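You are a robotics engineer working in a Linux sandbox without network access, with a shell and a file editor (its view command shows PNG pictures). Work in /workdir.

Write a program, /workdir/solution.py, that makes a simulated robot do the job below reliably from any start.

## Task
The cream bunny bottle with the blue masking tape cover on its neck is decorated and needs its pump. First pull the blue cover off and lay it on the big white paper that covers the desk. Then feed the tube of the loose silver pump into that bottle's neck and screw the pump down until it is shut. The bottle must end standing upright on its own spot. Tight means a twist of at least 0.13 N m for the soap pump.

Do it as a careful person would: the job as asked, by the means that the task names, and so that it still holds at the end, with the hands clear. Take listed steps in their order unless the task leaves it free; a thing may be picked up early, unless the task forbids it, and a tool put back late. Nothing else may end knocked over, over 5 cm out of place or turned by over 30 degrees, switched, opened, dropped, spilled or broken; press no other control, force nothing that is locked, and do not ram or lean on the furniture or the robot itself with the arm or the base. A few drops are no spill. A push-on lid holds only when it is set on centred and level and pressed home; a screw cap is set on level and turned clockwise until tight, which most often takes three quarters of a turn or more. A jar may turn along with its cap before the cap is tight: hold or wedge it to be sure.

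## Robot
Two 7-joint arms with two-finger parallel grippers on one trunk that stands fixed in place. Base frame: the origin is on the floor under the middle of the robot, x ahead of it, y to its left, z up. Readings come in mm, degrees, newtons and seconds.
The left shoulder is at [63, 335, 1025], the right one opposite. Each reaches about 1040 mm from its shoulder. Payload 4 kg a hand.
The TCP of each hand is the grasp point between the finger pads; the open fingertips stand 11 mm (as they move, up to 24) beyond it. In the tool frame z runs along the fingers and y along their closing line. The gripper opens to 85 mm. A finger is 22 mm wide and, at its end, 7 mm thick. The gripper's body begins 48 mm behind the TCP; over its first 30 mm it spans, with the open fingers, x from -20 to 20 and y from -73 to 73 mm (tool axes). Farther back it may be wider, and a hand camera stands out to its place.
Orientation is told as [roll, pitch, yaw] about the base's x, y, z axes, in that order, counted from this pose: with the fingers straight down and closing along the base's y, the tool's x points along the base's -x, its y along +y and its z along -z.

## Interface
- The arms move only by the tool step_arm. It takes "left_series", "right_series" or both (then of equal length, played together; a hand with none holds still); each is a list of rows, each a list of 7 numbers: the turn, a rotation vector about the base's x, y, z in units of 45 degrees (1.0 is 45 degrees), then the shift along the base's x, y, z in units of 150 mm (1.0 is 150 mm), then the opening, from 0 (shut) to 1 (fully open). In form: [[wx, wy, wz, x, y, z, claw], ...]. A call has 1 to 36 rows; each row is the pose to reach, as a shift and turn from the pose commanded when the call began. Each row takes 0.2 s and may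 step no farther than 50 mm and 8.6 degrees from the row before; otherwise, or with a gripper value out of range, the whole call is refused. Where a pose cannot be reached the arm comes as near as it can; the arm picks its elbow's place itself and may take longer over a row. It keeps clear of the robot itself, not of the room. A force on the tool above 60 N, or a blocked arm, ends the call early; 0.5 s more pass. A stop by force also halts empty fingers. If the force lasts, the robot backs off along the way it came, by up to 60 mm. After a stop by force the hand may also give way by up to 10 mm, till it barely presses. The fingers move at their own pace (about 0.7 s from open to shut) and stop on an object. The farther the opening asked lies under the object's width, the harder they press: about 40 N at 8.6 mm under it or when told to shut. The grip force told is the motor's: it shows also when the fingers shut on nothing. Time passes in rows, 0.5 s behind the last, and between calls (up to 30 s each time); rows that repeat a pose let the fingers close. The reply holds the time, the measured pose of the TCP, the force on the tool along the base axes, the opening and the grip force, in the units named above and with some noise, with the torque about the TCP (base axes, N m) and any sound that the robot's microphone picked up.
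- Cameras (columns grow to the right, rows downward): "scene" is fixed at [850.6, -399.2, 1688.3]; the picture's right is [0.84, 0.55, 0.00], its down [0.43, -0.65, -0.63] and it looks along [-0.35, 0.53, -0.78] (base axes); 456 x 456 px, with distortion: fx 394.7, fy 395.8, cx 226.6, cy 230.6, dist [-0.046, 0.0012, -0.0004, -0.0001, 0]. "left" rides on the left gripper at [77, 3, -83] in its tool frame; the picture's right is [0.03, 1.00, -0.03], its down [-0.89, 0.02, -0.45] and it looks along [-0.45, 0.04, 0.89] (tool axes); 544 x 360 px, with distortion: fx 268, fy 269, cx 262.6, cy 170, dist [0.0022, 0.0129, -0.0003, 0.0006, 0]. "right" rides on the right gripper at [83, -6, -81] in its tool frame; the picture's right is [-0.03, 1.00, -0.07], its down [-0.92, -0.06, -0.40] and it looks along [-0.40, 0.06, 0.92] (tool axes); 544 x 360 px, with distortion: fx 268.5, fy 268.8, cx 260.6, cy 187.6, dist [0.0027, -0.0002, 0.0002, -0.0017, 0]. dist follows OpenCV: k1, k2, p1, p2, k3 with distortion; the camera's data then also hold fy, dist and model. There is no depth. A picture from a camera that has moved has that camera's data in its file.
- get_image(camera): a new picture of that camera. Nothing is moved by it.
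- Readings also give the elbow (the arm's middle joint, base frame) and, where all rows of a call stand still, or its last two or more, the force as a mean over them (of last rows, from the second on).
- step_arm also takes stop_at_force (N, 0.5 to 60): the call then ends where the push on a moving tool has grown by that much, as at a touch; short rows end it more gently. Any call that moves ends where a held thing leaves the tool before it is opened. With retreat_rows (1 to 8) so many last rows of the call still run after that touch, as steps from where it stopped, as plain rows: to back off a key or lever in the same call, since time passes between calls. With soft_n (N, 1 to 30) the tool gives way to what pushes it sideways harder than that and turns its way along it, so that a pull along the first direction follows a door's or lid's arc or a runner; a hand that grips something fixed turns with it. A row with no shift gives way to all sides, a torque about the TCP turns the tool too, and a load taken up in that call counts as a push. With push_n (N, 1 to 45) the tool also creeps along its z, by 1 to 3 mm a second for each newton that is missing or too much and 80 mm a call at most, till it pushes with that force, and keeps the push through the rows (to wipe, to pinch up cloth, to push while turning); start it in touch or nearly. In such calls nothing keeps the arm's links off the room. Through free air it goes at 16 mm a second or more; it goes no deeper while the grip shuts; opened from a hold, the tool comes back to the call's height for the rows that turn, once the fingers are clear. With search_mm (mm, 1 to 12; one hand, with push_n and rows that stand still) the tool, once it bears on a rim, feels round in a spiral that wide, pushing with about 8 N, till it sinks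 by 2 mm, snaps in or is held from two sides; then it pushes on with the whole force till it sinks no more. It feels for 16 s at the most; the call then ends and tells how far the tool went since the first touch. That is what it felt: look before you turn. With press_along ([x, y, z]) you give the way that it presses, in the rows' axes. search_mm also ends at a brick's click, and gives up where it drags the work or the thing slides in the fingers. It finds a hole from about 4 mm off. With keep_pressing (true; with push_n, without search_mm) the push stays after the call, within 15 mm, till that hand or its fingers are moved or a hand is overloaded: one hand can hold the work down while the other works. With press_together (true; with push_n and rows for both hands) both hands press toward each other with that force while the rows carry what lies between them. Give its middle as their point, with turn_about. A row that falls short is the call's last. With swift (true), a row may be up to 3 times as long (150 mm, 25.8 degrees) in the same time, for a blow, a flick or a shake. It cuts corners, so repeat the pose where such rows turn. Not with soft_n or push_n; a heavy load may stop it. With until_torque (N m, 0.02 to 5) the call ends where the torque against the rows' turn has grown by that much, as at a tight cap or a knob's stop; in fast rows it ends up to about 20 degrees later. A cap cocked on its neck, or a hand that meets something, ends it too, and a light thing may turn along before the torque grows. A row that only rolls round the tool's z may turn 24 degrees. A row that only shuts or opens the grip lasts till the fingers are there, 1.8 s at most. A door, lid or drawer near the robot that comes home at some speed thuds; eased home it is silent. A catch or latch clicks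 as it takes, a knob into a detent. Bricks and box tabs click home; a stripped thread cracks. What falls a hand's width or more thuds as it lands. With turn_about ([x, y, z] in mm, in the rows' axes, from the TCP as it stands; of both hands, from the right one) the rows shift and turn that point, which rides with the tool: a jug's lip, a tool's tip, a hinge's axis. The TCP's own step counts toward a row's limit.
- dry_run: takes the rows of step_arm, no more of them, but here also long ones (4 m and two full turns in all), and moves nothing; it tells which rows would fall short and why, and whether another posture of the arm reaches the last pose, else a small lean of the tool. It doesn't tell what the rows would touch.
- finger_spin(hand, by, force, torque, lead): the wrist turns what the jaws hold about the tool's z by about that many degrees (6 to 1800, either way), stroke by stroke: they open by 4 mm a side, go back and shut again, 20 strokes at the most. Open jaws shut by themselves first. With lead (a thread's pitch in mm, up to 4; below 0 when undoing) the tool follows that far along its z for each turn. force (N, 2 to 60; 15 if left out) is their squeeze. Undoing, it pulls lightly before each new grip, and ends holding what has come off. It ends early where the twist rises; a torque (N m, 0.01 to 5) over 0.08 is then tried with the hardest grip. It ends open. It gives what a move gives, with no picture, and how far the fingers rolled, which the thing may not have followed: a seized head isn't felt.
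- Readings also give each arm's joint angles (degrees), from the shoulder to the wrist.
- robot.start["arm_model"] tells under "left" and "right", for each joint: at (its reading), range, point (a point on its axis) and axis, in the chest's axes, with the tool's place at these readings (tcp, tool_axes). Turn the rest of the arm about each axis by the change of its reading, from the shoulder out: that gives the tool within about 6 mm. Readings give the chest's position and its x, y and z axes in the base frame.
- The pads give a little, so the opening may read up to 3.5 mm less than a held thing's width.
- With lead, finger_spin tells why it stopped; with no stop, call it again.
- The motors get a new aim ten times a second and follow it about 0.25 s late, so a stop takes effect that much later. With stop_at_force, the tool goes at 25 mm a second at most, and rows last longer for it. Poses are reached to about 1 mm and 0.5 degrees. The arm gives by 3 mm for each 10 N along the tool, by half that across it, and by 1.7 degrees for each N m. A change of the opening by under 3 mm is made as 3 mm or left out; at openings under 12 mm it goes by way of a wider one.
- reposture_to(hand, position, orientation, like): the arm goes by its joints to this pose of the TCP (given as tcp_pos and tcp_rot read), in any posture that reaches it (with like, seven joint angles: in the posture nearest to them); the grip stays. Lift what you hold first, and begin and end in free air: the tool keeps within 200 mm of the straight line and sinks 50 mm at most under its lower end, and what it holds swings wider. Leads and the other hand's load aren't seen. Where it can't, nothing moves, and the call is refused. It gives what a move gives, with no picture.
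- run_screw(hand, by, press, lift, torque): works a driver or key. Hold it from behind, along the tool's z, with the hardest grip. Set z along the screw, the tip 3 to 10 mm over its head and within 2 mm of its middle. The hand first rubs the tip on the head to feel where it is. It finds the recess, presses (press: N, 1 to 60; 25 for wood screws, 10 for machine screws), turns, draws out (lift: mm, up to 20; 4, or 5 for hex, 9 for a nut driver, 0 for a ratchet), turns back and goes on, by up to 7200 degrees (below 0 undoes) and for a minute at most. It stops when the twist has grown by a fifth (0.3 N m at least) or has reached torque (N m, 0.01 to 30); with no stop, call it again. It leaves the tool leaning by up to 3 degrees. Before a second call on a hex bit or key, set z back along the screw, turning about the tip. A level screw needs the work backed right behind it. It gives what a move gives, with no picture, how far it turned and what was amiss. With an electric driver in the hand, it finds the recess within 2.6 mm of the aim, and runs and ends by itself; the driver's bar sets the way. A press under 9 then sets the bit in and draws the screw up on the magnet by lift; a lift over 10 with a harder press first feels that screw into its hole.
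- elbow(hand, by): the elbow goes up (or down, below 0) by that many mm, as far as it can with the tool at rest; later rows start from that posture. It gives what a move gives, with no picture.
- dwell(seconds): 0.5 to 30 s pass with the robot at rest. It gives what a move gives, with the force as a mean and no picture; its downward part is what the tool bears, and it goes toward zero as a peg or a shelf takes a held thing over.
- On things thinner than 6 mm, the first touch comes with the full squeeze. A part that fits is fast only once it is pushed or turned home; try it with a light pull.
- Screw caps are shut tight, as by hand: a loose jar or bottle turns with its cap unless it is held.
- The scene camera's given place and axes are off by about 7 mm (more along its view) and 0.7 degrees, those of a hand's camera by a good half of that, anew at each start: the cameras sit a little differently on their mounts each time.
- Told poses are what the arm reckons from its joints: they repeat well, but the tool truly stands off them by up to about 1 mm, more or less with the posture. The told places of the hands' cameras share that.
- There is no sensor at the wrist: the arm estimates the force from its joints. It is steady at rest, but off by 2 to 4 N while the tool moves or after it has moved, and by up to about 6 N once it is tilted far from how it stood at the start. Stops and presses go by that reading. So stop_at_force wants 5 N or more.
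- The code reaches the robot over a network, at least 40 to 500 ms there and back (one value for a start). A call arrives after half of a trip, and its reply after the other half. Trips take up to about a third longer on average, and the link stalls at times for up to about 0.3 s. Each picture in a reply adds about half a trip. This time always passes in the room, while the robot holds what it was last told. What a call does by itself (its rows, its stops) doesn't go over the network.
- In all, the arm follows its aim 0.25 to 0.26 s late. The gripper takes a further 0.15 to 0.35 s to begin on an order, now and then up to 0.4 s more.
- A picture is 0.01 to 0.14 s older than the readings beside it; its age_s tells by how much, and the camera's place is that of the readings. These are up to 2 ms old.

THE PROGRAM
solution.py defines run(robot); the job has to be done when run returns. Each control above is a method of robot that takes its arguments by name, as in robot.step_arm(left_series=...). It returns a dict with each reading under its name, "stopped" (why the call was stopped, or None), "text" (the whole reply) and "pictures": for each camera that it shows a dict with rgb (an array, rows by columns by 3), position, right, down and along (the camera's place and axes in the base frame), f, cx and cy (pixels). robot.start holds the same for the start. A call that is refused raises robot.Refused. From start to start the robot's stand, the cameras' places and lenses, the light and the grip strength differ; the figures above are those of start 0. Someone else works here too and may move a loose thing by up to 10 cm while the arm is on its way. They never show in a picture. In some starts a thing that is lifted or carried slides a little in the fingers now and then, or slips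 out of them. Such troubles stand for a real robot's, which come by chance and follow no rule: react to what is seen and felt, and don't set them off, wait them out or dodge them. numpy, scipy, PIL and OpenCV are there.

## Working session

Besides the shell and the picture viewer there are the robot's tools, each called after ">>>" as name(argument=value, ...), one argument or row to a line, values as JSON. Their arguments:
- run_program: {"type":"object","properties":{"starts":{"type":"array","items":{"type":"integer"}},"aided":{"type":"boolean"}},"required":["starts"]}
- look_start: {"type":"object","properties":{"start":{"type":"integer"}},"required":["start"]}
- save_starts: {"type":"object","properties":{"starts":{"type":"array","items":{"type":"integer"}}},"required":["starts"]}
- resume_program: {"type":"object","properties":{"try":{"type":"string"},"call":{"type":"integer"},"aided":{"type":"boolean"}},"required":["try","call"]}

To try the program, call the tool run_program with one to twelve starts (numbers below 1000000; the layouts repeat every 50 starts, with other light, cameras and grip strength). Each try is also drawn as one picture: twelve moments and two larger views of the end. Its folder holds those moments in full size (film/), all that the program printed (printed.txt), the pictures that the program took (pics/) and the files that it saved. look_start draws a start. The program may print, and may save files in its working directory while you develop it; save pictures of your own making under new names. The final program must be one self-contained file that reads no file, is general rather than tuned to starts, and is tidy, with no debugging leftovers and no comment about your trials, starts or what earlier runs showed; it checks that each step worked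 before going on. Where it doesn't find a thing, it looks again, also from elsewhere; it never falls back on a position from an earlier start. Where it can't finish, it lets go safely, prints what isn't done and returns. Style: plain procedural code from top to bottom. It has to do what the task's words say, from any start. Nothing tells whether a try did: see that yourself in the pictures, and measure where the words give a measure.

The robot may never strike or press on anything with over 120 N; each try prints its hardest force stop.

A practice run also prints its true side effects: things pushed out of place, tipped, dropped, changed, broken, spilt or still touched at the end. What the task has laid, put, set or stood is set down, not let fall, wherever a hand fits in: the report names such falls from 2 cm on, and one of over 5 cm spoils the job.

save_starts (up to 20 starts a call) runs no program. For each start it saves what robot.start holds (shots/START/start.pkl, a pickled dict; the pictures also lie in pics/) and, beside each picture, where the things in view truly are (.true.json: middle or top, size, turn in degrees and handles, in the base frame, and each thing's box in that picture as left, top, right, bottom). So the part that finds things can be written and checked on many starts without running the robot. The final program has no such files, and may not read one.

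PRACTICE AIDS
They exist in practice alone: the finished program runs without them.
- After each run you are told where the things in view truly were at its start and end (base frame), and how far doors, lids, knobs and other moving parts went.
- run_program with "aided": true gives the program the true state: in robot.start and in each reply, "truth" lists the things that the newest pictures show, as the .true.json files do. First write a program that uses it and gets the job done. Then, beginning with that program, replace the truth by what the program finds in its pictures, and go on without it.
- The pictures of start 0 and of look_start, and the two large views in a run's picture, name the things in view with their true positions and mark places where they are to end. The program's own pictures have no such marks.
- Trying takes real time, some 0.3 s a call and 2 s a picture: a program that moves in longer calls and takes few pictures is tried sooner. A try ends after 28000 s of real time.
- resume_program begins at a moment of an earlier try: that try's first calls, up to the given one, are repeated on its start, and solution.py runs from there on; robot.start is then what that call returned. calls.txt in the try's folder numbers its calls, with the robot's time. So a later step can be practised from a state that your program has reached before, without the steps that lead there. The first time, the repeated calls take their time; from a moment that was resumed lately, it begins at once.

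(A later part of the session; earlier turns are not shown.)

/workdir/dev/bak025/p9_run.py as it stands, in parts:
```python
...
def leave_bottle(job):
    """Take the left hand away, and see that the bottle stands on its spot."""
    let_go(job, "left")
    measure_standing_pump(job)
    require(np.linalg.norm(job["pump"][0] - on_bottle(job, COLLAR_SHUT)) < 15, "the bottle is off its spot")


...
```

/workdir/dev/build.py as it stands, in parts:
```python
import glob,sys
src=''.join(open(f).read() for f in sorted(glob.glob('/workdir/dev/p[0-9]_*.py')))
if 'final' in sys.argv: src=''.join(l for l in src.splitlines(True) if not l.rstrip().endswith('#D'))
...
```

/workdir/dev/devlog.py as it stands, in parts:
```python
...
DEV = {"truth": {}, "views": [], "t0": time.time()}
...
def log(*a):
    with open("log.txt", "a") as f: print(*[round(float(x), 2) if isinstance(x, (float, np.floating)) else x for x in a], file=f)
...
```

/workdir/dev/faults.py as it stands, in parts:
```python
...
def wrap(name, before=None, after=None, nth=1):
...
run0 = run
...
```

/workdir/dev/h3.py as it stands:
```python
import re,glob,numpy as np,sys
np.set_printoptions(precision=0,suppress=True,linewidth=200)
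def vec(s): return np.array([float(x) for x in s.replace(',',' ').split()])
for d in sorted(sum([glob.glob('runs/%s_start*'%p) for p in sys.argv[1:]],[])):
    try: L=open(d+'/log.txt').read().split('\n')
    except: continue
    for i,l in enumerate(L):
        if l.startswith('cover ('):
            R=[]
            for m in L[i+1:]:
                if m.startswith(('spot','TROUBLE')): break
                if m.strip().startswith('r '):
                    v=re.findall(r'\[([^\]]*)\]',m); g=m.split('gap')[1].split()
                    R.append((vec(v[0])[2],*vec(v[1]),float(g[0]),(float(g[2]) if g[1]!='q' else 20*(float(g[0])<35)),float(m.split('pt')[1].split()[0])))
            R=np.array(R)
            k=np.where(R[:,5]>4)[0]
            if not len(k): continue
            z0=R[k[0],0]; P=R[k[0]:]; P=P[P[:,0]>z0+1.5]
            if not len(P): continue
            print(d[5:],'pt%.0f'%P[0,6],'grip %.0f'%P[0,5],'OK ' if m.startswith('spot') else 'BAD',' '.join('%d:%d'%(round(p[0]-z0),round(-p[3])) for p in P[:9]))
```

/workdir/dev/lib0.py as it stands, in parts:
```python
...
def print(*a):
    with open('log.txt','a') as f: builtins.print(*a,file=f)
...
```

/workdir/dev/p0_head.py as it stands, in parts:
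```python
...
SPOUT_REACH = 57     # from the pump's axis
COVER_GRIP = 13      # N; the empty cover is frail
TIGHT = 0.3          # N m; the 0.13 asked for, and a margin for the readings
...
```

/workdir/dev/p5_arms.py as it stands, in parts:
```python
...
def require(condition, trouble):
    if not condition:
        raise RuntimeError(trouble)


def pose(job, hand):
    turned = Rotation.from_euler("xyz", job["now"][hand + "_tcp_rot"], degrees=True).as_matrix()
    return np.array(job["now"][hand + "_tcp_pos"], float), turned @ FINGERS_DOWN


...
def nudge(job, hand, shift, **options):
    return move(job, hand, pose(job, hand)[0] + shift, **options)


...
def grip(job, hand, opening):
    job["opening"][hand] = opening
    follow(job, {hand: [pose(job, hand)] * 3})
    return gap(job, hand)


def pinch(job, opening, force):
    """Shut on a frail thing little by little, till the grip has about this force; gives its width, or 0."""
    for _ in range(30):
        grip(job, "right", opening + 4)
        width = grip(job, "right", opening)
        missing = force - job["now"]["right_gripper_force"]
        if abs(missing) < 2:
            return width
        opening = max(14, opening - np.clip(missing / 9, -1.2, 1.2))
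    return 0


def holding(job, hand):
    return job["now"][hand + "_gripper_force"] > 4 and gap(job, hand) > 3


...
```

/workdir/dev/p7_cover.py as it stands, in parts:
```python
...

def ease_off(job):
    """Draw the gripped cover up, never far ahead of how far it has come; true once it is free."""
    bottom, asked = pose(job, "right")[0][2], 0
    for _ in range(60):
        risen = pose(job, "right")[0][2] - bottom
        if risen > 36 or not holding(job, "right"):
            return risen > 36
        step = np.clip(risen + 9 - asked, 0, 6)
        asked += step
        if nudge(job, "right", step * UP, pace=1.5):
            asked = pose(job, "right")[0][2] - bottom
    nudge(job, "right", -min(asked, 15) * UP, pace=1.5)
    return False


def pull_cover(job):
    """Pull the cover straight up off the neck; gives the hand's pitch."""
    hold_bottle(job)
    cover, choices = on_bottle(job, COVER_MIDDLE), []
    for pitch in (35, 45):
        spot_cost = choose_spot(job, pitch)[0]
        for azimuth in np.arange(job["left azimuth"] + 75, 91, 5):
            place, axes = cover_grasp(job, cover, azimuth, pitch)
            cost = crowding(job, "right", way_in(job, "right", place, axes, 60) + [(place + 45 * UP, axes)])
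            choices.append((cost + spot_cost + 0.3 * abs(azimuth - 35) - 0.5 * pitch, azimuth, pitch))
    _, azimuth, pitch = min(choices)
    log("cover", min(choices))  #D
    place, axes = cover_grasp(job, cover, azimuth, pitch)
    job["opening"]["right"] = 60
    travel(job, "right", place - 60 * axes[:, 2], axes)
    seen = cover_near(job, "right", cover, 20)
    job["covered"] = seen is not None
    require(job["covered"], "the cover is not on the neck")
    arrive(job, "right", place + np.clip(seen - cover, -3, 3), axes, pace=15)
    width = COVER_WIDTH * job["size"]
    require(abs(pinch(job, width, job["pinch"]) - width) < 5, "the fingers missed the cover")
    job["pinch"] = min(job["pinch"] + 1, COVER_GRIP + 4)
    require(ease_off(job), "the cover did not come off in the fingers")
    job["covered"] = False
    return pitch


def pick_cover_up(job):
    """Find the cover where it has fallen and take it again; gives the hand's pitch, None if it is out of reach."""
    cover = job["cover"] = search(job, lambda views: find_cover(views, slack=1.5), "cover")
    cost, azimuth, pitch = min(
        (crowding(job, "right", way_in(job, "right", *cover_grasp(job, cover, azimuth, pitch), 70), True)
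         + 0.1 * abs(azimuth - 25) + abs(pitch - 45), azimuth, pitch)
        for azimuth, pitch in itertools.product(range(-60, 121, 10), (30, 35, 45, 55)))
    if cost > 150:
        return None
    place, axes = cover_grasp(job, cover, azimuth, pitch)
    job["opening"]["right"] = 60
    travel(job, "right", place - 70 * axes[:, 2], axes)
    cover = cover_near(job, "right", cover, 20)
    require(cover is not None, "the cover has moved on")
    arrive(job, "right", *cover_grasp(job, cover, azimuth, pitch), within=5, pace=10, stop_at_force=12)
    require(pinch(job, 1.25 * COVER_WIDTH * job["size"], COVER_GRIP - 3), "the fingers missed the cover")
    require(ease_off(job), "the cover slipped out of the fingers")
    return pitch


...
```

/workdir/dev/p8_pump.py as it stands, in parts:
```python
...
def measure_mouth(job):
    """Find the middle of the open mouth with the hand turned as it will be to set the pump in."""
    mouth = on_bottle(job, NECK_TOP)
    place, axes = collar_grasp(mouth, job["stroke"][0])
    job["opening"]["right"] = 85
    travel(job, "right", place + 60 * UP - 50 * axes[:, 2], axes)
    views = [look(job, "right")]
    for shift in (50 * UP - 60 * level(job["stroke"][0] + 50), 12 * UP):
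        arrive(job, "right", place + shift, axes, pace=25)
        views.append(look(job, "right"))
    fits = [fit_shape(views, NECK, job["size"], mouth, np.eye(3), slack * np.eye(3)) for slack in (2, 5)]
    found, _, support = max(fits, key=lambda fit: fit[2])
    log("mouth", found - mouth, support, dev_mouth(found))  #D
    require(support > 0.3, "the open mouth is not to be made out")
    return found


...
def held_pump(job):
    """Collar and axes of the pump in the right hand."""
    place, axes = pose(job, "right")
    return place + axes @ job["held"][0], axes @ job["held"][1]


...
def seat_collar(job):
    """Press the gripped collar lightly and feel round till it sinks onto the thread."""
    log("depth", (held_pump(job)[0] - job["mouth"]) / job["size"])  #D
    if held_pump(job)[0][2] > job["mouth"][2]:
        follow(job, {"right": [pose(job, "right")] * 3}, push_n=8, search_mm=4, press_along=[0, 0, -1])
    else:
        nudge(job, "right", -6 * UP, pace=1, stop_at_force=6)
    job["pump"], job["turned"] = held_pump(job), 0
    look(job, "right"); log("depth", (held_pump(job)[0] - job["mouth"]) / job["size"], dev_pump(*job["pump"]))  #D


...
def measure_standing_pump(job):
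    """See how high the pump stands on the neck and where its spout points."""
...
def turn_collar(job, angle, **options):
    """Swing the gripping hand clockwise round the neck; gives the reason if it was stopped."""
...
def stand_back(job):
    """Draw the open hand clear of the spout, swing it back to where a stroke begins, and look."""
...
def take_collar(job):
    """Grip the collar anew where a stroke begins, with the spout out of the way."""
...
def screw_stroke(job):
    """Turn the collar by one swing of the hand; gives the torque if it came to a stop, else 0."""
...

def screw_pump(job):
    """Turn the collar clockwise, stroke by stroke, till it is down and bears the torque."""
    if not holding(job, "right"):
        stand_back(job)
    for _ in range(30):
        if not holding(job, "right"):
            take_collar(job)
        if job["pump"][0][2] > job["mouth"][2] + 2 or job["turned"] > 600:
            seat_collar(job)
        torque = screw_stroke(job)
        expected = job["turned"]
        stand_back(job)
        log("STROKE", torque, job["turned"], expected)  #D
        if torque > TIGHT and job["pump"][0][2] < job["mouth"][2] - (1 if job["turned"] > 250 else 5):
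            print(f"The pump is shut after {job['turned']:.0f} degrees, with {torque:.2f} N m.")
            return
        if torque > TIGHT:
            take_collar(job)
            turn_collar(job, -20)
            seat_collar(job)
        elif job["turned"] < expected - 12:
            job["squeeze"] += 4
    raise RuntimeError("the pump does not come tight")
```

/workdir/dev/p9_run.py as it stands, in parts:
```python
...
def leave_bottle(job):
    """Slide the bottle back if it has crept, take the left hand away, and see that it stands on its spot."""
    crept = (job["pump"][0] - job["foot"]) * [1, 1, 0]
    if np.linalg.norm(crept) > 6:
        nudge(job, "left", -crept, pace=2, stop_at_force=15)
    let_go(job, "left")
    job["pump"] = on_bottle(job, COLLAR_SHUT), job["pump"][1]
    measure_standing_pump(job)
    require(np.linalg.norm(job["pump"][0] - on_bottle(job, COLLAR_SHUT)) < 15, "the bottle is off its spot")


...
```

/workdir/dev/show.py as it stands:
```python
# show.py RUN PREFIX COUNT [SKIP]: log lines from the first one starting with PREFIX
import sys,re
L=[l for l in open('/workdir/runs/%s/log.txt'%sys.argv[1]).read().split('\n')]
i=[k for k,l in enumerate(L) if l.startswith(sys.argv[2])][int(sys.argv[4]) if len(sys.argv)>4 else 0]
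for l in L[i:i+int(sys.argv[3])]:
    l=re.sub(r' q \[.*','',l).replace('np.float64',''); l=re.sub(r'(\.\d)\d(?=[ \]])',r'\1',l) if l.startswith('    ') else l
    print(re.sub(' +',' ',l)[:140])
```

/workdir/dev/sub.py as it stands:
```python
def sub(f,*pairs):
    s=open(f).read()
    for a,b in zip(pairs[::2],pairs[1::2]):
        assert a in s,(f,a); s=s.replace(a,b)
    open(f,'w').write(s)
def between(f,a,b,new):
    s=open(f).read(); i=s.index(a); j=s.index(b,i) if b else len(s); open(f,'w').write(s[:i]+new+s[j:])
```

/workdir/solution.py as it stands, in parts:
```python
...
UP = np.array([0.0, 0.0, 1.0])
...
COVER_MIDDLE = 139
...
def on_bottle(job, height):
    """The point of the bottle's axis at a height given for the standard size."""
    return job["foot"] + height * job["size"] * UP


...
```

```bash
cd /workdir && mkdir -p dev/bak028 && cp dev/p?_*.py dev/bak028/ && cat > /tmp/e.py <<'EOF'
import sys; sys.path.insert(0,'/workdir/dev')
from sub import sub, between
D='/workdir/dev/'
sub(D+'p0_head.py','COVER_GRIP = 13 ','COVER_GRIP = 15 ')
sub(D+'p5_arms.py','if abs(missing) < 2:','if abs(missing) < 1.5:')
sub(D+'p7_cover.py',
 'COVER_GRIP + 4)','COVER_GRIP + 2)',
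 'COVER_GRIP - 3)','COVER_GRIP - 5)',
 '''    for _ in range(60):
        risen''','''    for lead in np.linspace(7, 12, 90):
        risen''',
 'np.clip(risen + 9 - asked, 0, 6)','np.clip(risen + lead - asked, 0, 6)')
sub(D+'p8_pump.py',
 '''    require(support > 0.3, "the open mouth is not to be made out")
    return found
''','''    require(support > 0.3, "the open mouth is not to be made out")
    return np.r_[found[:2], mouth[2]]
''',
 '''    if held_pump(job)[0][2] > job["mouth"][2]:''','''    if held_pump(job)[0][2] > job["mouth"][2] + 1:''')
between(D+'p8_pump.py','def screw_pump(job):',None,'''def keep_on_spot(job):
    """Slide the bottle back with the left hand if it has crept."""
    collar, pump_axes = job["pump"]
    crept, before = (collar - job["foot"]) * [1, 1, 0], pose(job, "left")[0]
    if np.linalg.norm(crept) > 7:
        nudge(job, "left", -crept, pace=2, stop_at_force=15)
        job["pump"] = collar + pose(job, "left")[0] - before, pump_axes
        measure_standing_pump(job)


def screw_pump(job):
    """Turn the collar clockwise, stroke by stroke, till it is down and bears the torque."""
    if not holding(job, "right"):
        stand_back(job)
    stops = 0
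    for _ in range(30):
        if not holding(job, "right"):
            take_collar(job)
        if job["pump"][0][2] > job["mouth"][2] + 2 or job["turned"] > 600:
            seat_collar(job)
        torque = screw_stroke(job)
        expected = job["turned"]
        stand_back(job)
        keep_on_spot(job)
        sunk = job["mouth"][2] - job["pump"][0][2]
        log("STROKE", torque, job["turned"], expected, sunk)  #D
        if torque > TIGHT and sunk > (1 if job["turned"] > 250 else 6 - stops):
            print(f"The pump is shut after {job['turned']:.0f} degrees, with {torque:.2f} N m.")
            return
        if torque > TIGHT:
            stops += 1
            require(stops < 4, "the pump sticks before it is down")
            take_collar(job)
            turn_collar(job, -20)
            seat_collar(job)
        elif job["turned"] < expected - 12:
            job["squeeze"] += 4
    raise RuntimeError("the pump does not come tight")


''')
sub(D+'p9_run.py','''    """Slide the bottle back if it has crept, take the left hand away, and see that it stands on its spot."""
    crept = (job["pump"][0] - job["foot"]) * [1, 1, 0]
    if np.linalg.norm(crept) > 6:
        nudge(job, "left", -crept, pace=2, stop_at_force=15)
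''','''    """Take the left hand away, and see that the bottle stands on its spot."""
''')
EOF
python3 /tmp/e.py && cat dev/build.py && cat dev/faults.py
```

```text
import glob,sys
src=''.join(open(f).read() for f in sorted(glob.glob('/workdir/dev/p[0-9]_*.py')))
if 'final' in sys.argv: src=''.join(l for l in src.splitlines(True) if not l.rstrip().endswith('#D'))
else: src+=open('/workdir/dev/devlog.py').read()
compile(src,'s','exec'); open('/workdir/solution.py','w').write(src); print(len(src.splitlines()),'lines')

# dev-only fault injection: checks the recovery code
import os
def pick_fault():
    for k in FAULTS:
        try: os.mkdir('/tmp/fault_%s' % k); return k.rstrip('0123456789')
        except FileExistsError: pass
def wrap(name, before=None, after=None, nth=1):
    f = globals()[name]; n = [0]
    def g(job, *a, **k):
        n[0] += 1; me = n[0]
        if before and me == nth: before(job)
        r = f(job, *a, **k)
        if after and me == nth: after(job)
        return r
    globals()[name] = g
def drop(job):
    log("TROUBLE injected drop at", pose(job, "right")[0] - job["foot"]); grip(job, "right", 60); grip(job, "right", 0)
run0 = run
def run(robot):
    k = pick_fault(); print("FAULT", k); log("TROUBLE fault", k)
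    if k == 'pumpmoved': wrap('pick_pump', before=lambda j: j.update(pump=(j["pump"][0] + [-40, 60, 0], turn(15 * UP) @ j["pump"][1])))
    if k == 'pumpnudged': wrap('pick_pump', before=lambda j: j.update(pump=(j["pump"][0] + 14 * j["pump"][1][:, 2] * [1, 1, 0], j["pump"][1])))
    if k == 'bottlemoved': wrap('hold_bottle', before=lambda j: j.update(foot=j["foot"] + [40, -50, 0]))
    if k == 'covertop': wrap('pull_cover', after=lambda j: (nudge(j, "right", np.array([-10, -25., 0])), drop(j)))
    if k == 'coverspot': wrap('set_down', before=drop)
    if k == 'pumplow': wrap('feed_tube', before=drop)
    if k == 'pumphigh': wrap('feed_tube', before=lambda j: (nudge(j, "right", 150 * UP), drop(j)))
    if k == 'pumpturned': wrap('feed_tube', before=lambda j: (move(j, "right", pose(j, "right")[0] + [-90, -20, -30], turn(170 * UP) @ pose(j, "right")[1]), drop(j)))
    if k == 'pumpover': wrap('measure_held_pump', before=drop, nth=2)
    if k == 'pumpbeside': wrap('measure_held_pump', before=lambda j: (nudge(j, "right", np.array([-60, -80., 0])), drop(j)), nth=1)
    if k == 'pumpin': wrap('measure_held_pump', before=drop, nth=3)
    run0(robot)
```

```bash
cd /workdir && python3 - <<'EOF'
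import sys; sys.path.insert(0,'/workdir/dev')
from sub import sub
sub('/workdir/dev/faults.py',"    run0(robot)","""    if k == 'creep': wrap('screw_stroke', before=lambda j: j.update(foot=j["foot"] + [7, -9, 0]), nth=3)
    if k == 'mouthlow': wrap('screw_stroke', before=lambda j: j.update(mouth=j["mouth"] - 2.5 * UP, turned=0), nth=4)
    run0(robot)""")
EOF
python3 dev/build.py && rm -rf /tmp/fault_* && (echo "FAULTS='creep mouthlow'.split()"; cat dev/faults.py) >> solution.py
```

```text
1410 lines
```

>>> run_program(
  starts=[53,57,72,92,99,88,59,14,94,69,56,82],
  aided=true,
)

```text
start 53: the program ran to its end; ended at 449 s after 210 calls; force stops 0; side effects: none; picture: runs/029_start53/film.png
truly, at the start (base frame, mm): soap dispenser bottle middle [789.0, 38.0, 816.0], turned -90.0 degrees; soap pump plunger middle [629.0, -151.0, 757.0], slid to -0.0 (shut 0.0, open 12.0); soap pump middle [718.0, -152.0, 757.0], turned -90.0 degrees
truly, at the end (base frame, mm): soap dispenser bottle middle [786.0, 37.0, 816.0], turned -91.0 degrees; soap pump plunger middle [794.0, 35.0, 919.0], slid to -0.0 (shut 0.0, open 12.0); soap pump middle [786.0, 37.0, 830.0], turned 79.0 degrees
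truly, parts that move: soap pump plunger slides from 0 (shut) to 12 (open) mm: -0 at the start, -0 to -0 on the way, -0 at the end
FAULT None
The pump is shut after 362 degrees, with 0.81 N m.
Done.

start 57: the program ran to its end; ended at 503 s after 260 calls; force stops 0; side effects: none; picture: runs/029_start57/film.png
truly, at the start (base frame, mm): soap dispenser bottle middle [790.0, 139.0, 808.0], turned -88.0 degrees; soap pump plunger middle [637.0, -55.0, 749.0], slid to -0.0 (shut 0.0, open 12.0); masking tape cover middle [790.0, 139.0, 875.0], turned -88.0 degrees; soap pump middle [726.0, -53.0, 749.0], turned -88.0 degrees
truly, at the end (base frame, mm): soap dispenser bottle middle [785.0, 139.0, 808.0], turned -91.0 degrees; soap pump plunger middle [793.0, 136.0, 911.0], slid to -0.0 (shut 0.0, open 12.0); soap pump middle [785.0, 139.0, 822.0], turned 72.0 degrees
truly, parts that move: soap pump plunger slides from 0 (shut) to 12 (open) mm: -0 at the start, -0 to -0 on the way, -0 at the end
FAULT mouthlow
The pump is shut after 22 degrees, with 0.94 N m.
Done.

start 72: the program ran to its end; ended at 567 s after 282 calls; force stops 0; side effects: none; picture: runs/029_start72/film.png
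truly, at the start (base frame, mm): soap dispenser bottle middle [790.0, 40.0, 800.0], turned -96.0 degrees; kitchen roll middle [528.0, -304.0, 838.0], turned 117.0 degrees; glitter jar lid middle [589.0, 48.0, 837.0], turned -69.0 degrees; glitter jar middle [589.0, 48.0, 784.0], turned -69.0 degrees; soap pump plunger middle [614.0, -129.0, 742.0], slid to -0.0 (shut 0.0, open 12.0); soap pump middle [702.0, -138.0, 742.0], turned -95.0 degrees
truly, at the end (base frame, mm): soap dispenser bottle middle [798.0, 33.0, 800.0], turned -96.0 degrees; glitter jar lid middle [589.0, 48.0, 837.0], turned -69.0 degrees; kitchen roll middle [528.0, -304.0, 838.0], turned 117.0 degrees; soap pump plunger middle [805.0, 28.0, 901.0], slid to -0.0 (shut 0.0, open 12.0); glitter jar middle [589.0, 48.0, 784.0], turned -69.0 degrees; soap pump middle [798.0, 33.0, 813.0], turned 57.0 degrees
truly, parts that move: soap pump plunger slides from 0 (shut) to 12 (open) mm: -0 at the start, -0 to -0 on the way, -0 at the end
FAULT creep
Trying again, as the pump is not where it lay
The pump is shut after 362 degrees, with 0.85 N m.
Done.

start 92: the program ran to its end; ended at 533 s after 290 calls; force stops 0; side effects: none; picture: runs/029_start92/film.png
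truly, at the start (base frame, mm): soap dispenser bottle middle [755.0, 76.0, 866.0], turned -89.0 degrees; wood stain jar lid middle [595.0, 65.0, 908.0], turned 173.0 degrees; wood stain jar middle [595.0, 65.0, 850.0], turned 173.0 degrees; soap pump plunger middle [588.0, -129.0, 803.0], slid to -0.0 (shut 0.0, open 12.0); soap pump middle [684.0, -128.0, 803.0], turned -89.0 degrees; masking tape cover middle [755.0, 76.0, 937.0], turned -89.0 degrees; flat paintbrush middle [718.0, 213.0, 792.0], turned -39.0 degrees
truly, at the end (base frame, mm): soap dispenser bottle middle [755.0, 74.0, 866.0], turned -90.0 degrees; wood stain jar lid middle [595.0, 65.0, 908.0], turned 173.0 degrees; soap pump plunger middle [765.0, 74.0, 975.0], slid to -0.0 (shut 0.0, open 12.0); soap pump middle [755.0, 74.0, 880.0], turned 88.0 degrees; wood stain jar middle [595.0, 65.0, 850.0], turned 173.0 degrees
truly, parts that move: soap pump plunger slides from 0 (shut) to 12 (open) mm: -0 at the start, -0 to -0 on the way, -0 at the end
FAULT None
Trying again, as the cover did not come off in the fingers
Trying again, as the cover did not come off in the fingers
The pump is shut after 361 degrees, with 0.58 N m.
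Done.

start 99: the program ran to its end; ended at 564 s after 234 calls; force stops 0; side effects: none; picture: runs/029_start99/film.png
truly, at the start (base frame, mm): soap dispenser bottle middle [769.0, 45.0, 771.0], turned -93.0 degrees; frog money bank middle [612.0, 216.0, 752.0], turned 151.0 degrees; masking tape cover middle [769.0, 45.0, 836.0], turned -93.0 degrees; soap pump plunger middle [606.0, -127.0, 715.0], slid to -0.0 (shut 0.0, open 11.0); soap pump middle [692.0, -132.0, 715.0], turned -92.0 degrees; flat paintbrush middle [772.0, 241.0, 705.0], turned -33.0 degrees; funnel middle [768.0, -324.0, 759.0], turned 27.0 degrees
truly, at the end (base frame, mm): soap dispenser bottle middle [770.0, 46.0, 771.0], turned -93.0 degrees; soap pump plunger middle [779.0, 46.0, 870.0], slid to -0.0 (shut 0.0, open 11.0); frog money bank middle [612.0, 216.0, 752.0], turned 151.0 degrees; soap pump middle [770.0, 46.0, 785.0], turned 92.0 degrees
truly, parts that move: soap pump plunger slides from 0 (shut) to 11 (open) mm: -0 at the start, -0 to -0 on the way, -0 at the end; ink pad lid turns from 0 (shut) to 180 (open) degrees: 180 at the start, 180 to 180 on the way, 180 at the end
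FAULT None
The pump is shut after 363 degrees, with 0.41 N m.
Done.

start 88: the program ran to its end; ended at 491 s after 249 calls; force stops 0; side effects: none; picture: runs/029_start88/film.png
truly, at the start (base frame, mm): soap dispenser bottle middle [803.0, 12.0, 892.0], turned -96.0 degrees; soap pump plunger middle [608.0, -174.0, 828.0], slid to -0.0 (shut 0.0, open 13.0); soap pump middle [705.0, -185.0, 828.0], turned -96.0 degrees
truly, at the end (base frame, mm): soap dispenser bottle middle [802.0, 9.0, 892.0], turned -97.0 degrees; soap pump plunger middle [812.0, 9.0, 1003.0], slid to -0.0 (shut 0.0, open 13.0); soap pump middle [802.0, 9.0, 907.0], turned 90.0 degrees
truly, parts that move: soap pump plunger slides from 0 (shut) to 13 (open) mm: -0 at the start, -0 to -0 on the way, -0 at the end; ink pad lid turns from 0 (shut) to 180 (open) degrees: 180 at the start, 180 to 180 on the way, 180 at the end
FAULT None
The pump is shut after 364 degrees, with 1.03 N m.
Done.

start 59: the program ran to its end; ended at 583 s after 304 calls; force stops 0; side effects: none; picture: runs/029_start59/film.png
truly, at the start (base frame, mm): soap dispenser bottle middle [812.0, 201.0, 765.0], turned -83.0 degrees; glitter jar lid middle [570.0, 155.0, 805.0], turned -38.0 degrees; glitter jar middle [570.0, 155.0, 752.0], turned -38.0 degrees; masking tape cover middle [812.0, 201.0, 828.0], turned -83.0 degrees; flat paintbrush middle [721.0, 310.0, 699.0], turned -23.0 degrees; soap pump plunger middle [681.0, 9.0, 709.0], slid to -0.0 (shut 0.0, open 11.0); soap pump middle [765.0, 20.0, 709.0], turned -82.0 degrees
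truly, at the end (base frame, mm): soap dispenser bottle middle [815.0, 197.0, 765.0], turned -86.0 degrees; glitter jar lid middle [570.0, 155.0, 805.0], turned -38.0 degrees; soap pump plunger middle [824.0, 197.0, 862.0], slid to -0.0 (shut 0.0, open 11.0); glitter jar middle [570.0, 155.0, 752.0], turned -38.0 degrees; soap pump middle [815.0, 197.0, 778.0], turned 89.0 degrees
truly, parts that move: soap pump plunger slides from 0 (shut) to 11 (open) mm: -0 at the start, -0 to -0 on the way, -0 at the end; ink pad lid turns from 0 (shut) to 180 (open) degrees: 180 at the start, 180 to 180 on the way, 180 at the end
FAULT None
Trying again, as the cover did not come off in the fingers
The pump is shut after 362 degrees, with 0.36 N m.
Done.

start 14: the program ran to its end; ended at 538 s after 264 calls; force stops 0; side effects: none; picture: runs/029_start14/film.png
truly, at the start (base frame, mm): soap dispenser bottle middle [797.0, 47.0, 781.0], turned -89.0 degrees; kitchen roll middle [609.0, 65.0, 818.0], turned -89.0 degrees; funnel middle [533.0, -346.0, 766.0], turned 19.0 degrees; soap pump plunger middle [649.0, -133.0, 725.0], slid to -0.0 (shut 0.0, open 11.0); masking tape cover middle [797.0, 47.0, 845.0], turned -89.0 degrees; soap pump middle [734.0, -129.0, 725.0], turned -87.0 degrees; flat paintbrush middle [743.0, 166.0, 715.0], turned 7.0 degrees
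truly, at the end (base frame, mm): soap dispenser bottle middle [795.0, 45.0, 781.0], turned -91.0 degrees; kitchen roll middle [609.0, 65.0, 818.0], turned -89.0 degrees; soap pump plunger middle [804.0, 44.0, 879.0], slid to -0.0 (shut 0.0, open 11.0); soap pump middle [795.0, 45.0, 794.0], turned 85.0 degrees; funnel middle [533.0, -346.0, 766.0], turned 19.0 degrees
truly, parts that move: soap pump plunger slides from 0 (shut) to 11 (open) mm: -0 at the start, -0 to -0 on the way, -0 at the end
FAULT None
The pump is shut after 365 degrees, with 1.29 N m.
Done.

start 94: the program ran to its end; ended at 521 s after 278 calls; force stops 0; side effects: none; picture: runs/029_start94/film.png
truly, at the start (base frame, mm): soap dispenser bottle middle [845.0, 51.0, 773.0], turned -90.0 degrees; soap pump plunger middle [695.0, -125.0, 718.0], slid to -0.0 (shut 0.0, open 11.0); soap pump middle [779.0, -123.0, 718.0], turned -88.0 degrees; frog money bank middle [644.0, 95.0, 757.0], turned -104.0 degrees
truly, at the end (base frame, mm): soap dispenser bottle middle [844.0, 50.0, 773.0], turned -92.0 degrees; soap pump plunger middle [852.0, 48.0, 870.0], slid to -0.0 (shut 0.0, open 11.0); frog money bank middle [644.0, 95.0, 757.0], turned -104.0 degrees; soap pump middle [844.0, 50.0, 786.0], turned 76.0 degrees
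truly, parts that move: soap pump plunger slides from 0 (shut) to 11 (open) mm: -0 at the start, -0 to -0 on the way, -0 at the end; butterfly box lid turns from 0 (shut) to 100 (open) degrees: -0 at the start, -0 to -0 on the way, -0 at the end
FAULT None
Trying again, as the cover did not come off in the fingers
The pump is shut after 365 degrees, with 0.72 N m.
Done.

start 69: the program ran to its end; ended at 439 s after 224 calls; force stops 0; side effects: none; picture: runs/029_start69/film.png
truly, at the start (base frame, mm): soap dispenser bottle middle [817.0, 3.0, 890.0], turned -92.0 degrees; wood stain jar lid middle [596.0, 28.0, 932.0], turned -152.0 degrees; wood stain jar middle [596.0, 28.0, 873.0], turned -152.0 degrees; soap pump plunger middle [636.0, -195.0, 826.0], slid to -0.0 (shut 0.0, open 13.0); masking tape cover middle [817.0, 3.0, 963.0], turned -92.0 degrees; soap pump middle [733.0, -199.0, 827.0], turned -92.0 degrees
truly, at the end (base frame, mm): soap dispenser bottle middle [814.0, 4.0, 890.0], turned -94.0 degrees; wood stain jar lid middle [596.0, 28.0, 932.0], turned -152.0 degrees; soap pump plunger middle [824.0, 2.0, 1002.0], slid to -0.0 (shut 0.0, open 13.0); wood stain jar middle [596.0, 28.0, 873.0], turned -152.0 degrees; soap pump middle [814.0, 4.0, 905.0], turned 78.0 degrees
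truly, parts that move: soap pump plunger slides from 0 (shut) to 13 (open) mm: -0 at the start, -0 to -0 on the way, -0 at the end; ink pad lid turns from 0 (shut) to 180 (open) degrees: 180 at the start, 180 to 180 on the way, 180 at the end
FAULT None
The pump is shut after 361 degrees, with 0.80 N m.
Done.

start 56: the program ran to its end; ended at 629 s after 314 calls; force stops 0; side effects: none; picture: runs/029_start56/film.png
truly, at the start (base frame, mm): soap dispenser bottle middle [802.0, 103.0, 800.0], turned -87.0 degrees; kitchen roll middle [611.0, -240.0, 838.0], turned -92.0 degrees; funnel middle [604.0, 81.0, 783.0], turned 28.0 degrees; soap pump plunger middle [654.0, -88.0, 742.0], slid to -0.0 (shut 0.0, open 11.0); soap pump middle [742.0, -85.0, 743.0], turned -87.0 degrees
truly, at the end (base frame, mm): soap dispenser bottle middle [804.0, 105.0, 800.0], turned -89.0 degrees; kitchen roll middle [611.0, -240.0, 838.0], turned -92.0 degrees; soap pump plunger middle [810.0, 99.0, 901.0], slid to -0.0 (shut 0.0, open 11.0); soap pump middle [804.0, 105.0, 814.0], turned 46.0 degrees; funnel middle [604.0, 81.0, 783.0], turned 28.0 degrees
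truly, parts that move: soap pump plunger slides from 0 (shut) to 11 (open) mm: -0 at the start, -0 to -0 on the way, -0 at the end
FAULT None
The pump is shut after 363 degrees, with 0.34 N m.
Done.

start 82: the program ran to its end; ended at 575 s after 292 calls; force stops 0; side effects: none; picture: runs/029_start82/film.png
truly, at the start (base frame, mm): soap dispenser bottle middle [846.0, 19.0, 895.0], turned -95.0 degrees; glitter jar lid middle [597.0, -10.0, 939.0], turned 129.0 degrees; glitter jar middle [597.0, -10.0, 879.0], turned 129.0 degrees; soap pump plunger middle [653.0, -175.0, 830.0], slid to -0.0 (shut 0.0, open 13.0); kitchen roll middle [714.0, -339.0, 938.0], turned -159.0 degrees; soap pump middle [751.0, -185.0, 830.0], turned -95.0 degrees
truly, at the end (base frame, mm): soap dispenser bottle middle [843.0, 20.0, 895.0], turned -96.0 degrees; glitter jar lid middle [597.0, -10.0, 939.0], turned 129.0 degrees; kitchen roll middle [714.0, -339.0, 938.0], turned -159.0 degrees; soap pump plunger middle [851.0, 14.0, 1009.0], slid to -0.0 (shut 0.0, open 13.0); soap pump middle [843.0, 20.0, 910.0], turned 49.0 degrees; glitter jar middle [597.0, -10.0, 879.0], turned 129.0 degrees
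truly, parts that move: soap pump plunger slides from 0 (shut) to 13 (open) mm: -0 at the start, -0 to -0 on the way, -0 at the end; ink pad lid turns from 0 (shut) to 180 (open) degrees: 180 at the start, 180 to 180 on the way, 180 at the end
FAULT None
The pump is shut after 363 degrees, with 0.35 N m.
Done.
```

```bash
cd /workdir && sed -i 's/for p in P\[:9\]))/for p in P[np.unique(np.linspace(0,len(P)-1,14).astype(int))]),len(P))/' dev/h3.py && python3 dev/h3.py 029; for r in 59 56 82 99; do echo == $r; grep -E "^(turned|twists|STROKE)" runs/029_start$r/log.txt | tail -7; done
```

```text
029_start14 pt45 grip 13 OK  4:8 7:9 11:11 13:11 14:11 15:11 16:11 17:11 18:12 19:11 20:11 21:11 40:-2 13
029_start53 pt45 grip 14 OK  6:-1 12:1 18:0 24:0 30:0 36:0 42:0 7
029_start56 pt45 grip 15 OK  3:5 7:6 10:8 11:7 12:7 13:7 14:7 16:7 17:7 18:7 20:7 21:7 28:0 42:1 26
029_start57 pt45 grip 15 OK  7:1 13:0 19:0 24:0 30:1 36:2 6
029_start59 pt45 grip 14 BAD 2:7 3:5 4:5 4:5 5:5 6:5 7:6 7:6 8:5 8:5 9:5 10:5 10:6 25:-2 27
029_start59 pt45 grip 16 OK  2:6 2:6 3:6 3:5 4:4 5:5 5:6 6:6 6:6 6:6 7:6 16:2 28:1 40:1 22
029_start69 pt45 grip 15 OK  3:6 8:8 13:11 15:11 17:10 19:11 19:11 20:10 21:10 22:10 24:10 26:10 27:10 50:-2 22
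029_start72 pt45 grip 15 OK  3:5 7:8 11:11 12:10 14:10 15:10 16:10 17:11 19:11 20:11 22:12 23:11 25:10 40:1 21
029_start82 pt45 grip 17 OK  6:-1 12:-1 19:-1 24:-1 31:-1 37:-2 6
029_start88 pt45 grip 14 OK  6:0 12:1 17:1 24:1 30:1 36:0 6
029_start92 pt45 grip 16 BAD 3:3 7:6 9:7 11:8 14:7 19:6 25:-3 7
029_start92 pt45 grip 15 BAD 2:4 12:-5 12:1 17:4 20:6 29:-4 6
029_start92 pt45 grip 16 OK  3:3 6:6 8:6 10:8 12:8 14:8 14:8 16:8 17:9 18:9 19:9 19:9 31:-1 39:-3 16
029_start94 pt45 grip 14 BAD 3:1 5:2 6:5 7:6 8:5 17:-4 6
029_start94 pt45 grip 17 OK  3:6 7:5 7:5 9:5 10:5 11:5 12:5 13:5 14:5 16:6 16:6 18:6 18:5 40:-1 28
029_start99 pt45 grip 14 OK  3:4 7:8 10:11 14:12 17:12 20:11 22:13 23:14 24:14 26:12 27:12 28:12 29:12 38:2 15
== 59
turned 333.59 -0.37 -0.11 [0.2, 1.5, -2.1] 24.2
turned 348.09 -0.48 -0.06 [0.3, 1.5, -2.1] 24.1
turned 362.1 -0.06 -0.2 [-0.3, 1.3, -1.9] 23.8
turned 365.01 -0.77 0.33 [-0.2, 3.0, -2.4] 23.7
twists [ 0.35  0.73 -0.06  0.49  0.08  0.23  0.46  0.75]
twists [-0.1   0.13 -0.09  0.15 -0.11  0.15 -0.09  0.16]
STROKE 0.36 361.57 365.01 6.0
== 56
turned 356.58 -0.1 -0.12 [0.2, 1.0, 3.6] 30.9
STROKE 0 356.76 356.58 5.1
turned 362.04 0.08 0.08 [-0.8, 0.6, 3.8] 28.9
turned 364.05 -0.6 0.56 [-1.2, 1.8, 4.0] 29.7
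twists [0.7  0.74 0.24 0.32 0.03 0.29 0.36 0.74]
twists [0.03 0.14 0.05 0.14 0.03 0.14 0.02 0.15]
STROKE 0.34 362.52 364.05 4.37
== 82
twists [-0.26  0.67 -0.27  0.68 -0.23  0.68 -0.25  0.68]
STROKE 0.16 362.83 360.87 4.85
turned 364.13 -0.96 -0.1 [3.3, 1.1, -0.6] 57.6
turned 366.16 -2.57 1.92 [6.5, 2.9, -0.2] 57.4
twists [ 1.44  1.65 -0.17  0.63 -0.02  1.1  -0.32  0.66]
twists [-0.28  0.85 -0.31  0.84 -0.29  0.85 -0.28  0.84]
STROKE 0.35 363.11 366.16 4.75
== 99
turned 341.91 0.12 -0.09 [1.6, -2.5, 2.3] 28.1
STROKE 0 342.15 341.91 5.64
turned 359.84 -0.12 0.18 [2.9, -2.0, 0.0] 35.9
turned 363.0 -0.42 0.65 [2.8, -2.2, 0.5] 36.2
twists [0.64 0.4  0.18 0.04 0.41 0.3  0.33 0.51]
twists [-0.18  0.05 -0.19  0.06 -0.18  0.07 -0.17  0.05]
STROKE 0.41 362.78 363.0 6.19
```

```bash
cd /workdir && python3 dev/show.py 029_start92 "cover (" 75 | grep -v "^ l " | cut -c1-120; python3 dev/show.py 029_start94 "cover (" 24 | cut -c1-120
```

```text
cover ((-12.267579951522848), (35.0), 45)
 r 132.8 [-43.9 -30.3 330.0] az 34.9 pt 45.2 F [4.2, 0.7, 2.5] M -0.2 gap 85.2 60 0.1
 r 134.2 [-44.0 -31.6 209.5] az 35.3 pt 44.5 F [2.8, 1.2, 3.4] M -0.3 gap 60.5 60 0.1
 view 21 right
cover seen right [0.49 0. 0. ]
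 r 135.9 [ -8.9 -5.6 166.5] az 35.0 pt 45.2 F [2.5, 1.3, 2.5] M -0.1 gap 60.5 60 0.1
 r 137.5 [ -8.9 -6.0 166.4] az 34.4 pt 45.2 F [3.7, 1.8, 2.8] M -0.2 gap 37.2 37.4 0.1
 r 138.7 [ -9.0 -5.9 166.4] az 34.5 pt 45.2 F [3.5, 2.0, 3.0] M -0.2 gap 33.5 33.4 0.9
 r 139.9 [ -9.0 -6.0 166.4] az 34.5 pt 45.2 F [3.5, 1.8, 2.8] M -0.2 gap 36.3 36.2 0.1
 r 141.8 [ -9.0 -5.9 166.4] az 34.5 pt 45.2 F [3.5, 1.7, 3.0] M -0.2 gap 33.5 32.2 5.4
 r 143.5 [ -9.0 -6.0 166.4] az 34.5 pt 45.2 F [3.6, 1.7, 2.9] M -0.2 gap 35.3 35.1 0.3
 r 145.1 [ -9.0 -6.0 166.4] az 34.5 pt 45.2 F [3.6, 1.7, 2.9] M -0.2 gap 33.5 31.1 7.7
 r 146.3 [ -9.0 -6.0 166.4] az 34.5 pt 45.2 F [3.6, 1.8, 2.8] M -0.2 gap 33.5 34.3 7.8
 r 147.7 [ -9.0 -6.0 166.4] az 34.5 pt 45.2 F [3.5, 1.7, 3.1] M -0.2 gap 33.5 30.3 15.1
 r 149.1 [ -9.0 -6.5 169.4] az 34.4 pt 45.4 F [3.6, 2.2, -3.4] M -0.3 gap 33.5 30.3 15.5
 ! heard: pop
 r 150.2 [ -8.4 -6.0 173.0] az 34.4 pt 45.5 F [2.6, 2.6, -5.8] M -0.4 gap 33.5 30.3 15.0
 r 151.4 [ -8.2 -5.8 175.2] az 34.5 pt 45.6 F [2.9, 2.3, -6.9] M -0.4 gap 33.5 30.3 15.5
 r 152.4 [ -8.0 -5.9 177.2] az 34.5 pt 45.6 F [2.7, 2.1, -8.4] M -0.4 gap 33.5 30.3 15.0
 r 153.4 [ -8.1 -5.4 180.8] az 34.5 pt 45.5 F [1.8, 1.2, -7.2] M -0.4 gap 33.5 30.3 16.3
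 r 154.6 [ -7.9 -5.6 185.6] az 34.5 pt 45.4 F [1.9, 1.2, -5.7] M -0.4 gap 33.5 30.3 15.0
 r 155.2 [ -8.5 -5.6 191.1] az 34.5 pt 45.0 F [2.2, 1.7, 3.0] M -0.1 gap 29.1 30.3 0.0
 ! stopped in row 1 (right hand): the held thing left the tool; the commanded pose is now the measured one
TROUBLE the cover did not come off in the fingers
 r 157.0 [ -8.6 -6.0 191.4] az 34.5 pt 45.1 F [1.8, 1.6, 2.1] M -0.2 gap 55.2 55 0.0
 r 158.6 [-41.1 -27.7 229.4] az 34.5 pt 45.1 F [2.4, 1.1, 3.0] M -0.3 gap 55.2 55 0.0
 r 159.8 [-40.9 -27.7 330.4] az 34.5 pt 45.2 F [3.3, 2.2, 2.2] M -0.2 gap 55.2 55 0.0
cover ((-12.267579951522848), (35.0), 45)
 r 168.0 [-43.9 -31.0 330.5] az 35.0 pt 45.0 F [1.5, 1.0, 3.9] M -0.0 gap 55.2 60 0.2
 r 169.3 [-44.3 -30.7 209.0] az 35.0 pt 44.9 F [3.8, 0.2, 3.5] M 0.0 gap 60.1 60 0.0
 view 22 right
cover seen right [ 1.97 -1.83 0. ]
 r 171.1 [ -6.8 -7.6 166.9] az 34.8 pt 45.0 F [3.0, -0.3, 3.5] M -0.0 gap 60.1 60 0.0
 r 172.7 [ -7.0 -7.8 166.5] az 34.8 pt 45.0 F [3.1, 0.0, 3.5] M 0.0 gap 37.2 37.4 0.0
 r 173.9 [ -7.2 -7.6 166.6] az 35.0 pt 45.0 F [2.8, 0.9, 3.6] M -0.0 gap 33.5 33.4 1.3
 r 175.1 [ -6.9 -8.1 166.6] az 35.0 pt 45.0 F [3.5, 0.7, 3.4] M -0.0 gap 36.3 36.2 0.2
 r 177.2 [ -7.2 -7.6 166.7] az 35.0 pt 45.0 F [2.7, 0.6, 3.3] M -0.0 gap 33.5 32.2 3.8
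 r 178.8 [ -7.0 -7.8 166.7] az 35.0 pt 45.0 F [2.9, 0.4, 3.4] M -0.0 gap 35.3 35.0 0.1
 r 180.2 [ -7.2 -7.6 166.8] az 35.1 pt 45.0 F [2.5, 0.4, 3.1] M -0.0 gap 33.5 31.0 7.2
 r 181.4 [ -7.2 -7.7 166.8] az 35.1 pt 45.0 F [2.5, 0.5, 3.1] M -0.0 gap 33.5 34.0 7.9
 r 182.8 [ -7.3 -7.6 166.8] az 35.1 pt 45.0 F [2.5, 0.3, 2.9] M -0.0 gap 33.5 30.0 15.7
 r 184.2 [ -7.1 -8.1 169.3] az 35.2 pt 45.2 F [3.0, 0.3, -4.0] M -0.1 gap 33.5 30.0 15.2
 r 185.9 [ -6.4 -8.1 178.8] az 35.0 pt 44.9 F [3.6, 2.2, 5.1] M -0.0 gap 33.5 30.0 15.9
 r 187.3 [ -6.7 -8.1 179.3] az 35.0 pt 45.3 F [4.0, 1.9, -0.7] M -0.1 gap 33.5 30.0 15.0
 r 188.5 [ -6.2 -7.7 183.5] az 34.8 pt 45.4 F [2.6, 1.4, -4.5] M -0.2 gap 33.5 30.0 15.6
 r 189.7 [ -6.2 -7.8 186.9] az 35.0 pt 45.4 F [3.3, 2.0, -5.6] M -0.3 gap 33.5 30.0 15.6
 r 191.2 [ -6.9 -7.8 195.7] az 35.0 pt 45.0 F [3.2, 2.4, 3.5] M -0.1 gap 29.1 30.0 0.1
 ! stopped in row 3 (right hand): the held thing left the tool; the commanded pose is now the measured one
TROUBLE the cover did not come off in the fingers
 r 193.0 [ -6.9 -7.8 195.9] az 35.0 pt 45.1 F [3.3, 2.4, 2.9] M -0.1 gap 55.2 55 0.0
 r 194.6 [-38.8 -30.6 233.9] az 35.0 pt 45.1 F [2.1, 0.3, 1.6] M -0.2 gap 55.2 55 0.0
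 r 195.8 [-39.0 -30.4 330.5] az 35.0 pt 45.3 F [2.9, 1.5, 2.8] M -0.1 gap 55.2 55 0.1
cover ((-12.267579951522848), (35.0), 45)
 r 203.2 [-43.9 -30.8 330.2] az 35.1 pt 44.7 F [2.9, 1.2, 2.3] M -0.1 gap 55.2 60 0.1
 r 204.6 [-44.3 -30.7 209.5] az 35.0 pt 45.2 F [3.3, 1.4, 2.7] M -0.3 gap 60.1 60 0.0
 view 23 right
cover seen right [ 3.01 -0.63 0. ]
 r 206.3 [ -6.1 -6.8 166.4] az 35.2 pt 45.1 F [2.1, 1.4, 4.9] M -0.1 gap 60.1 60 0.0
 r 208.1 [ -6.2 -7.1 166.1] az 35.2 pt 45.2 F [2.8, 2.0, 4.7] M -0.1 gap 37.2 37.4 0.1
 r 209.3 [ -6.4 -6.9 166.2] az 35.2 pt 45.2 F [2.3, 2.5, 5.2] M -0.1 gap 33.5 33.4 1.2
 r 210.5 [ -6.3 -6.9 166.2] az 35.2 pt 45.2 F [2.5, 2.1, 5.0] M -0.2 gap 36.3 36.2 0.1
 r 212.5 [ -6.4 -6.8 166.2] az 35.2 pt 45.2 F [2.4, 2.1, 5.1] M -0.1 gap 33.5 32.2 3.5
 r 213.7 [ -6.4 -6.8 166.2] az 35.2 pt 45.2 F [2.5, 2.1, 5.1] M -0.2 gap 36.3 35.0 0.1
 r 215.2 [ -6.4 -6.8 166.3] az 35.2 pt 45.2 F [2.5, 2.1, 5.1] M -0.1 gap 33.5 31.0 7.6
 r 216.4 [ -6.4 -6.8 166.3] az 35.2 pt 45.2 F [2.4, 2.1, 5.1] M -0.2 gap 33.5 34.0 7.4
 r 218.0 [ -6.4 -6.9 166.3] az 35.2 pt 45.2 F [2.6, 2.1, 5.0] M -0.2 gap 33.5 30.0 15.4
 r 219.7 [ -6.4 -6.9 166.3] az 35.2 pt 45.2 F [2.5, 2.3, 4.8] M -0.2 gap 34.1 33.8 0.0
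cover ((-12.091670280428549), (36.0), 45)
 r 145.8 [-43.5 -31.3 329.7] az 36.3 pt 45.2 F [-0.8, -0.3, 2.2] M -0.0 gap 85.3 60 0.0
 r 147.2 [-42.8 -31.4 191.6] az 36.2 pt 44.7 F [-2.6, -1.3, 0.5] M -0.0 gap 60.5 60 0.0
 view 21 right
cover seen right [ 0.42 -1.31 0. ]
 r 148.9 [ -9.1 -7.9 148.7] az 35.7 pt 45.0 F [-1.1, -1.8, 1.8] M 0.0 gap 60.5 60 0.1
 r 150.5 [ -9.2 -8.2 148.7] az 35.7 pt 45.0 F [-1.1, -1.9, 1.3] M 0.0 gap 33.3 33.5 0.1
 r 151.7 [ -9.4 -8.1 148.7] az 35.8 pt 45.0 F [-2.7, -0.4, 2.2] M -0.0 gap 29.6 29.5 1.5
 r 152.9 [ -9.0 -8.8 148.8] az 35.6 pt 45.1 F [-0.7, -1.0, 1.9] M -0.0 gap 32.3 32.3 0.0
 r 154.4 [ -9.4 -8.4 148.9] az 35.8 pt 45.1 F [-3.8, -0.8, 2.1] M 0.0 gap 29.6 28.3 5.1
 r 155.6 [ -9.2 -8.6 148.8] az 35.8 pt 45.1 F [-2.3, -2.4, 1.4] M 0.0 gap 32.3 31.2 0.0
 r 157.2 [ -9.5 -8.0 149.0] az 35.9 pt 45.1 F [-2.9, -0.2, 1.0] M -0.0 gap 29.6 27.2 10.4
 r 158.5 [ -9.5 -8.1 148.9] az 35.9 pt 45.1 F [-2.9, -0.1, 1.1] M -0.0 gap 29.6 30.7 10.6
 r 159.7 [ -9.7 -7.8 149.0] az 35.7 pt 45.1 F [-3.0, -1.2, 1.1] M 0.0 gap 29.6 26.7 17.8
 r 160.9 [ -9.1 -8.8 149.1] az 35.8 pt 45.1 F [-3.0, -1.1, 2.1] M 0.0 gap 32.0 31.0 0.2
 r 162.4 [ -9.4 -8.5 149.1] az 35.9 pt 45.2 F [-3.2, -1.1, 1.9] M 0.1 gap 29.6 27.0 13.2
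 r 163.6 [ -9.1 -8.8 149.2] az 35.4 pt 45.2 F [-1.5, -2.3, 1.2] M 0.2 gap 32.0 30.8 0.8
 r 165.0 [ -9.0 -9.3 149.5] az 35.4 pt 45.2 F [-0.7, -2.1, 1.8] M 0.0 gap 29.6 26.8 12.4
 r 166.3 [ -9.0 -9.0 149.4] az 35.4 pt 45.2 F [-0.6, -2.7, 3.2] M 0.0 gap 29.6 30.5 12.1
 r 167.5 [ -9.3 -8.9 149.4] az 35.2 pt 45.2 F [-0.4, -3.4, 2.7] M 0.0 gap 29.6 26.5 17.5
 r 168.7 [ -9.3 -8.4 148.7] az 35.3 pt 45.2 F [-0.5, -3.0, 1.6] M 0.0 gap 32.0 30.8 0.8
 r 170.3 [ -8.9 -8.9 148.9] az 35.0 pt 45.2 F [0.1, -4.1, 2.0] M 0.0 gap 29.6 26.8 12.7
 r 171.6 [ -8.9 -8.8 148.9] az 35.1 pt 45.2 F [0.0, -4.2, 2.0] M 0.1 gap 29.6 30.6 12.2
 r 172.8 [ -8.9 -8.7 148.9] az 35.2 pt 45.1 F [0.0, -4.9, 2.5] M 0.1 gap 29.6 26.6 17.7
```

```bash
cd /workdir && cat > /tmp/e.py <<'EOF'
import sys; sys.path.insert(0,'/workdir/dev')
from sub import sub, between
D='/workdir/dev/'
sub(D+'p5_arms.py','''    for _ in range(30):
        grip(job, "right", opening + 4)''','''    for tolerance in np.linspace(1, 5, 30):
        grip(job, "right", opening + 5)''','if abs(missing) < 1.5:','if abs(missing) < tolerance:')
between(D+'p7_cover.py','def ease_off(job):','def pull_cover','''def ease_off(job):
    """Draw the gripped cover up, gently at first and harder only where it stalls; true once it is free."""
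    bottom, asked, lead, farthest = pose(job, "right")[0][2], 0, 5, 0
    for _ in range(150):
        risen = pose(job, "right")[0][2] - bottom
        if risen > 36 or not holding(job, "right"):
            return risen > 36
        if risen < farthest + 0.1:
            lead = min(lead + 0.15, 14)
        farthest = max(farthest, risen)
        step = np.clip(risen + lead - asked, 0, 6)
        asked += step
        if nudge(job, "right", step * UP, pace=1.5):
            asked = pose(job, "right")[0][2] - bottom
        dev_pull(job, lead, bottom)  #D
    nudge(job, "right", (pose(job, "right")[0][2] - bottom - asked) * UP, pace=1.5)
    return False


''')
open(D+'devlog.py','a').write('''def dev_pull(job, lead, bottom):
    T = DEV["truth"]; c = T.get("masking tape cover"); b = T.get("soap dispenser bottle")
    if c and b: log("pull", job["now"]["t"], "lead", lead, "hand", pose(job, "right")[0][2] - bottom, "F", job["now"]["right_force"][2], job["now"]["left_force"][2], "grip", job["now"]["right_gripper_force"], "cover", c["centre"][2] - on_bottle(job, COVER_MIDDLE)[2], c["tilt"], "bottle", b["centre"][2] - b["size"][2] / 2 - job["foot"][2], b["tilt"])
''')
EOF
python3 /tmp/e.py && python3 dev/build.py && cat >> solution.py <<'EOF'

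def insert_pump(job): raise ValueError("cover test only")
EOF
```

```text
1417 lines
```

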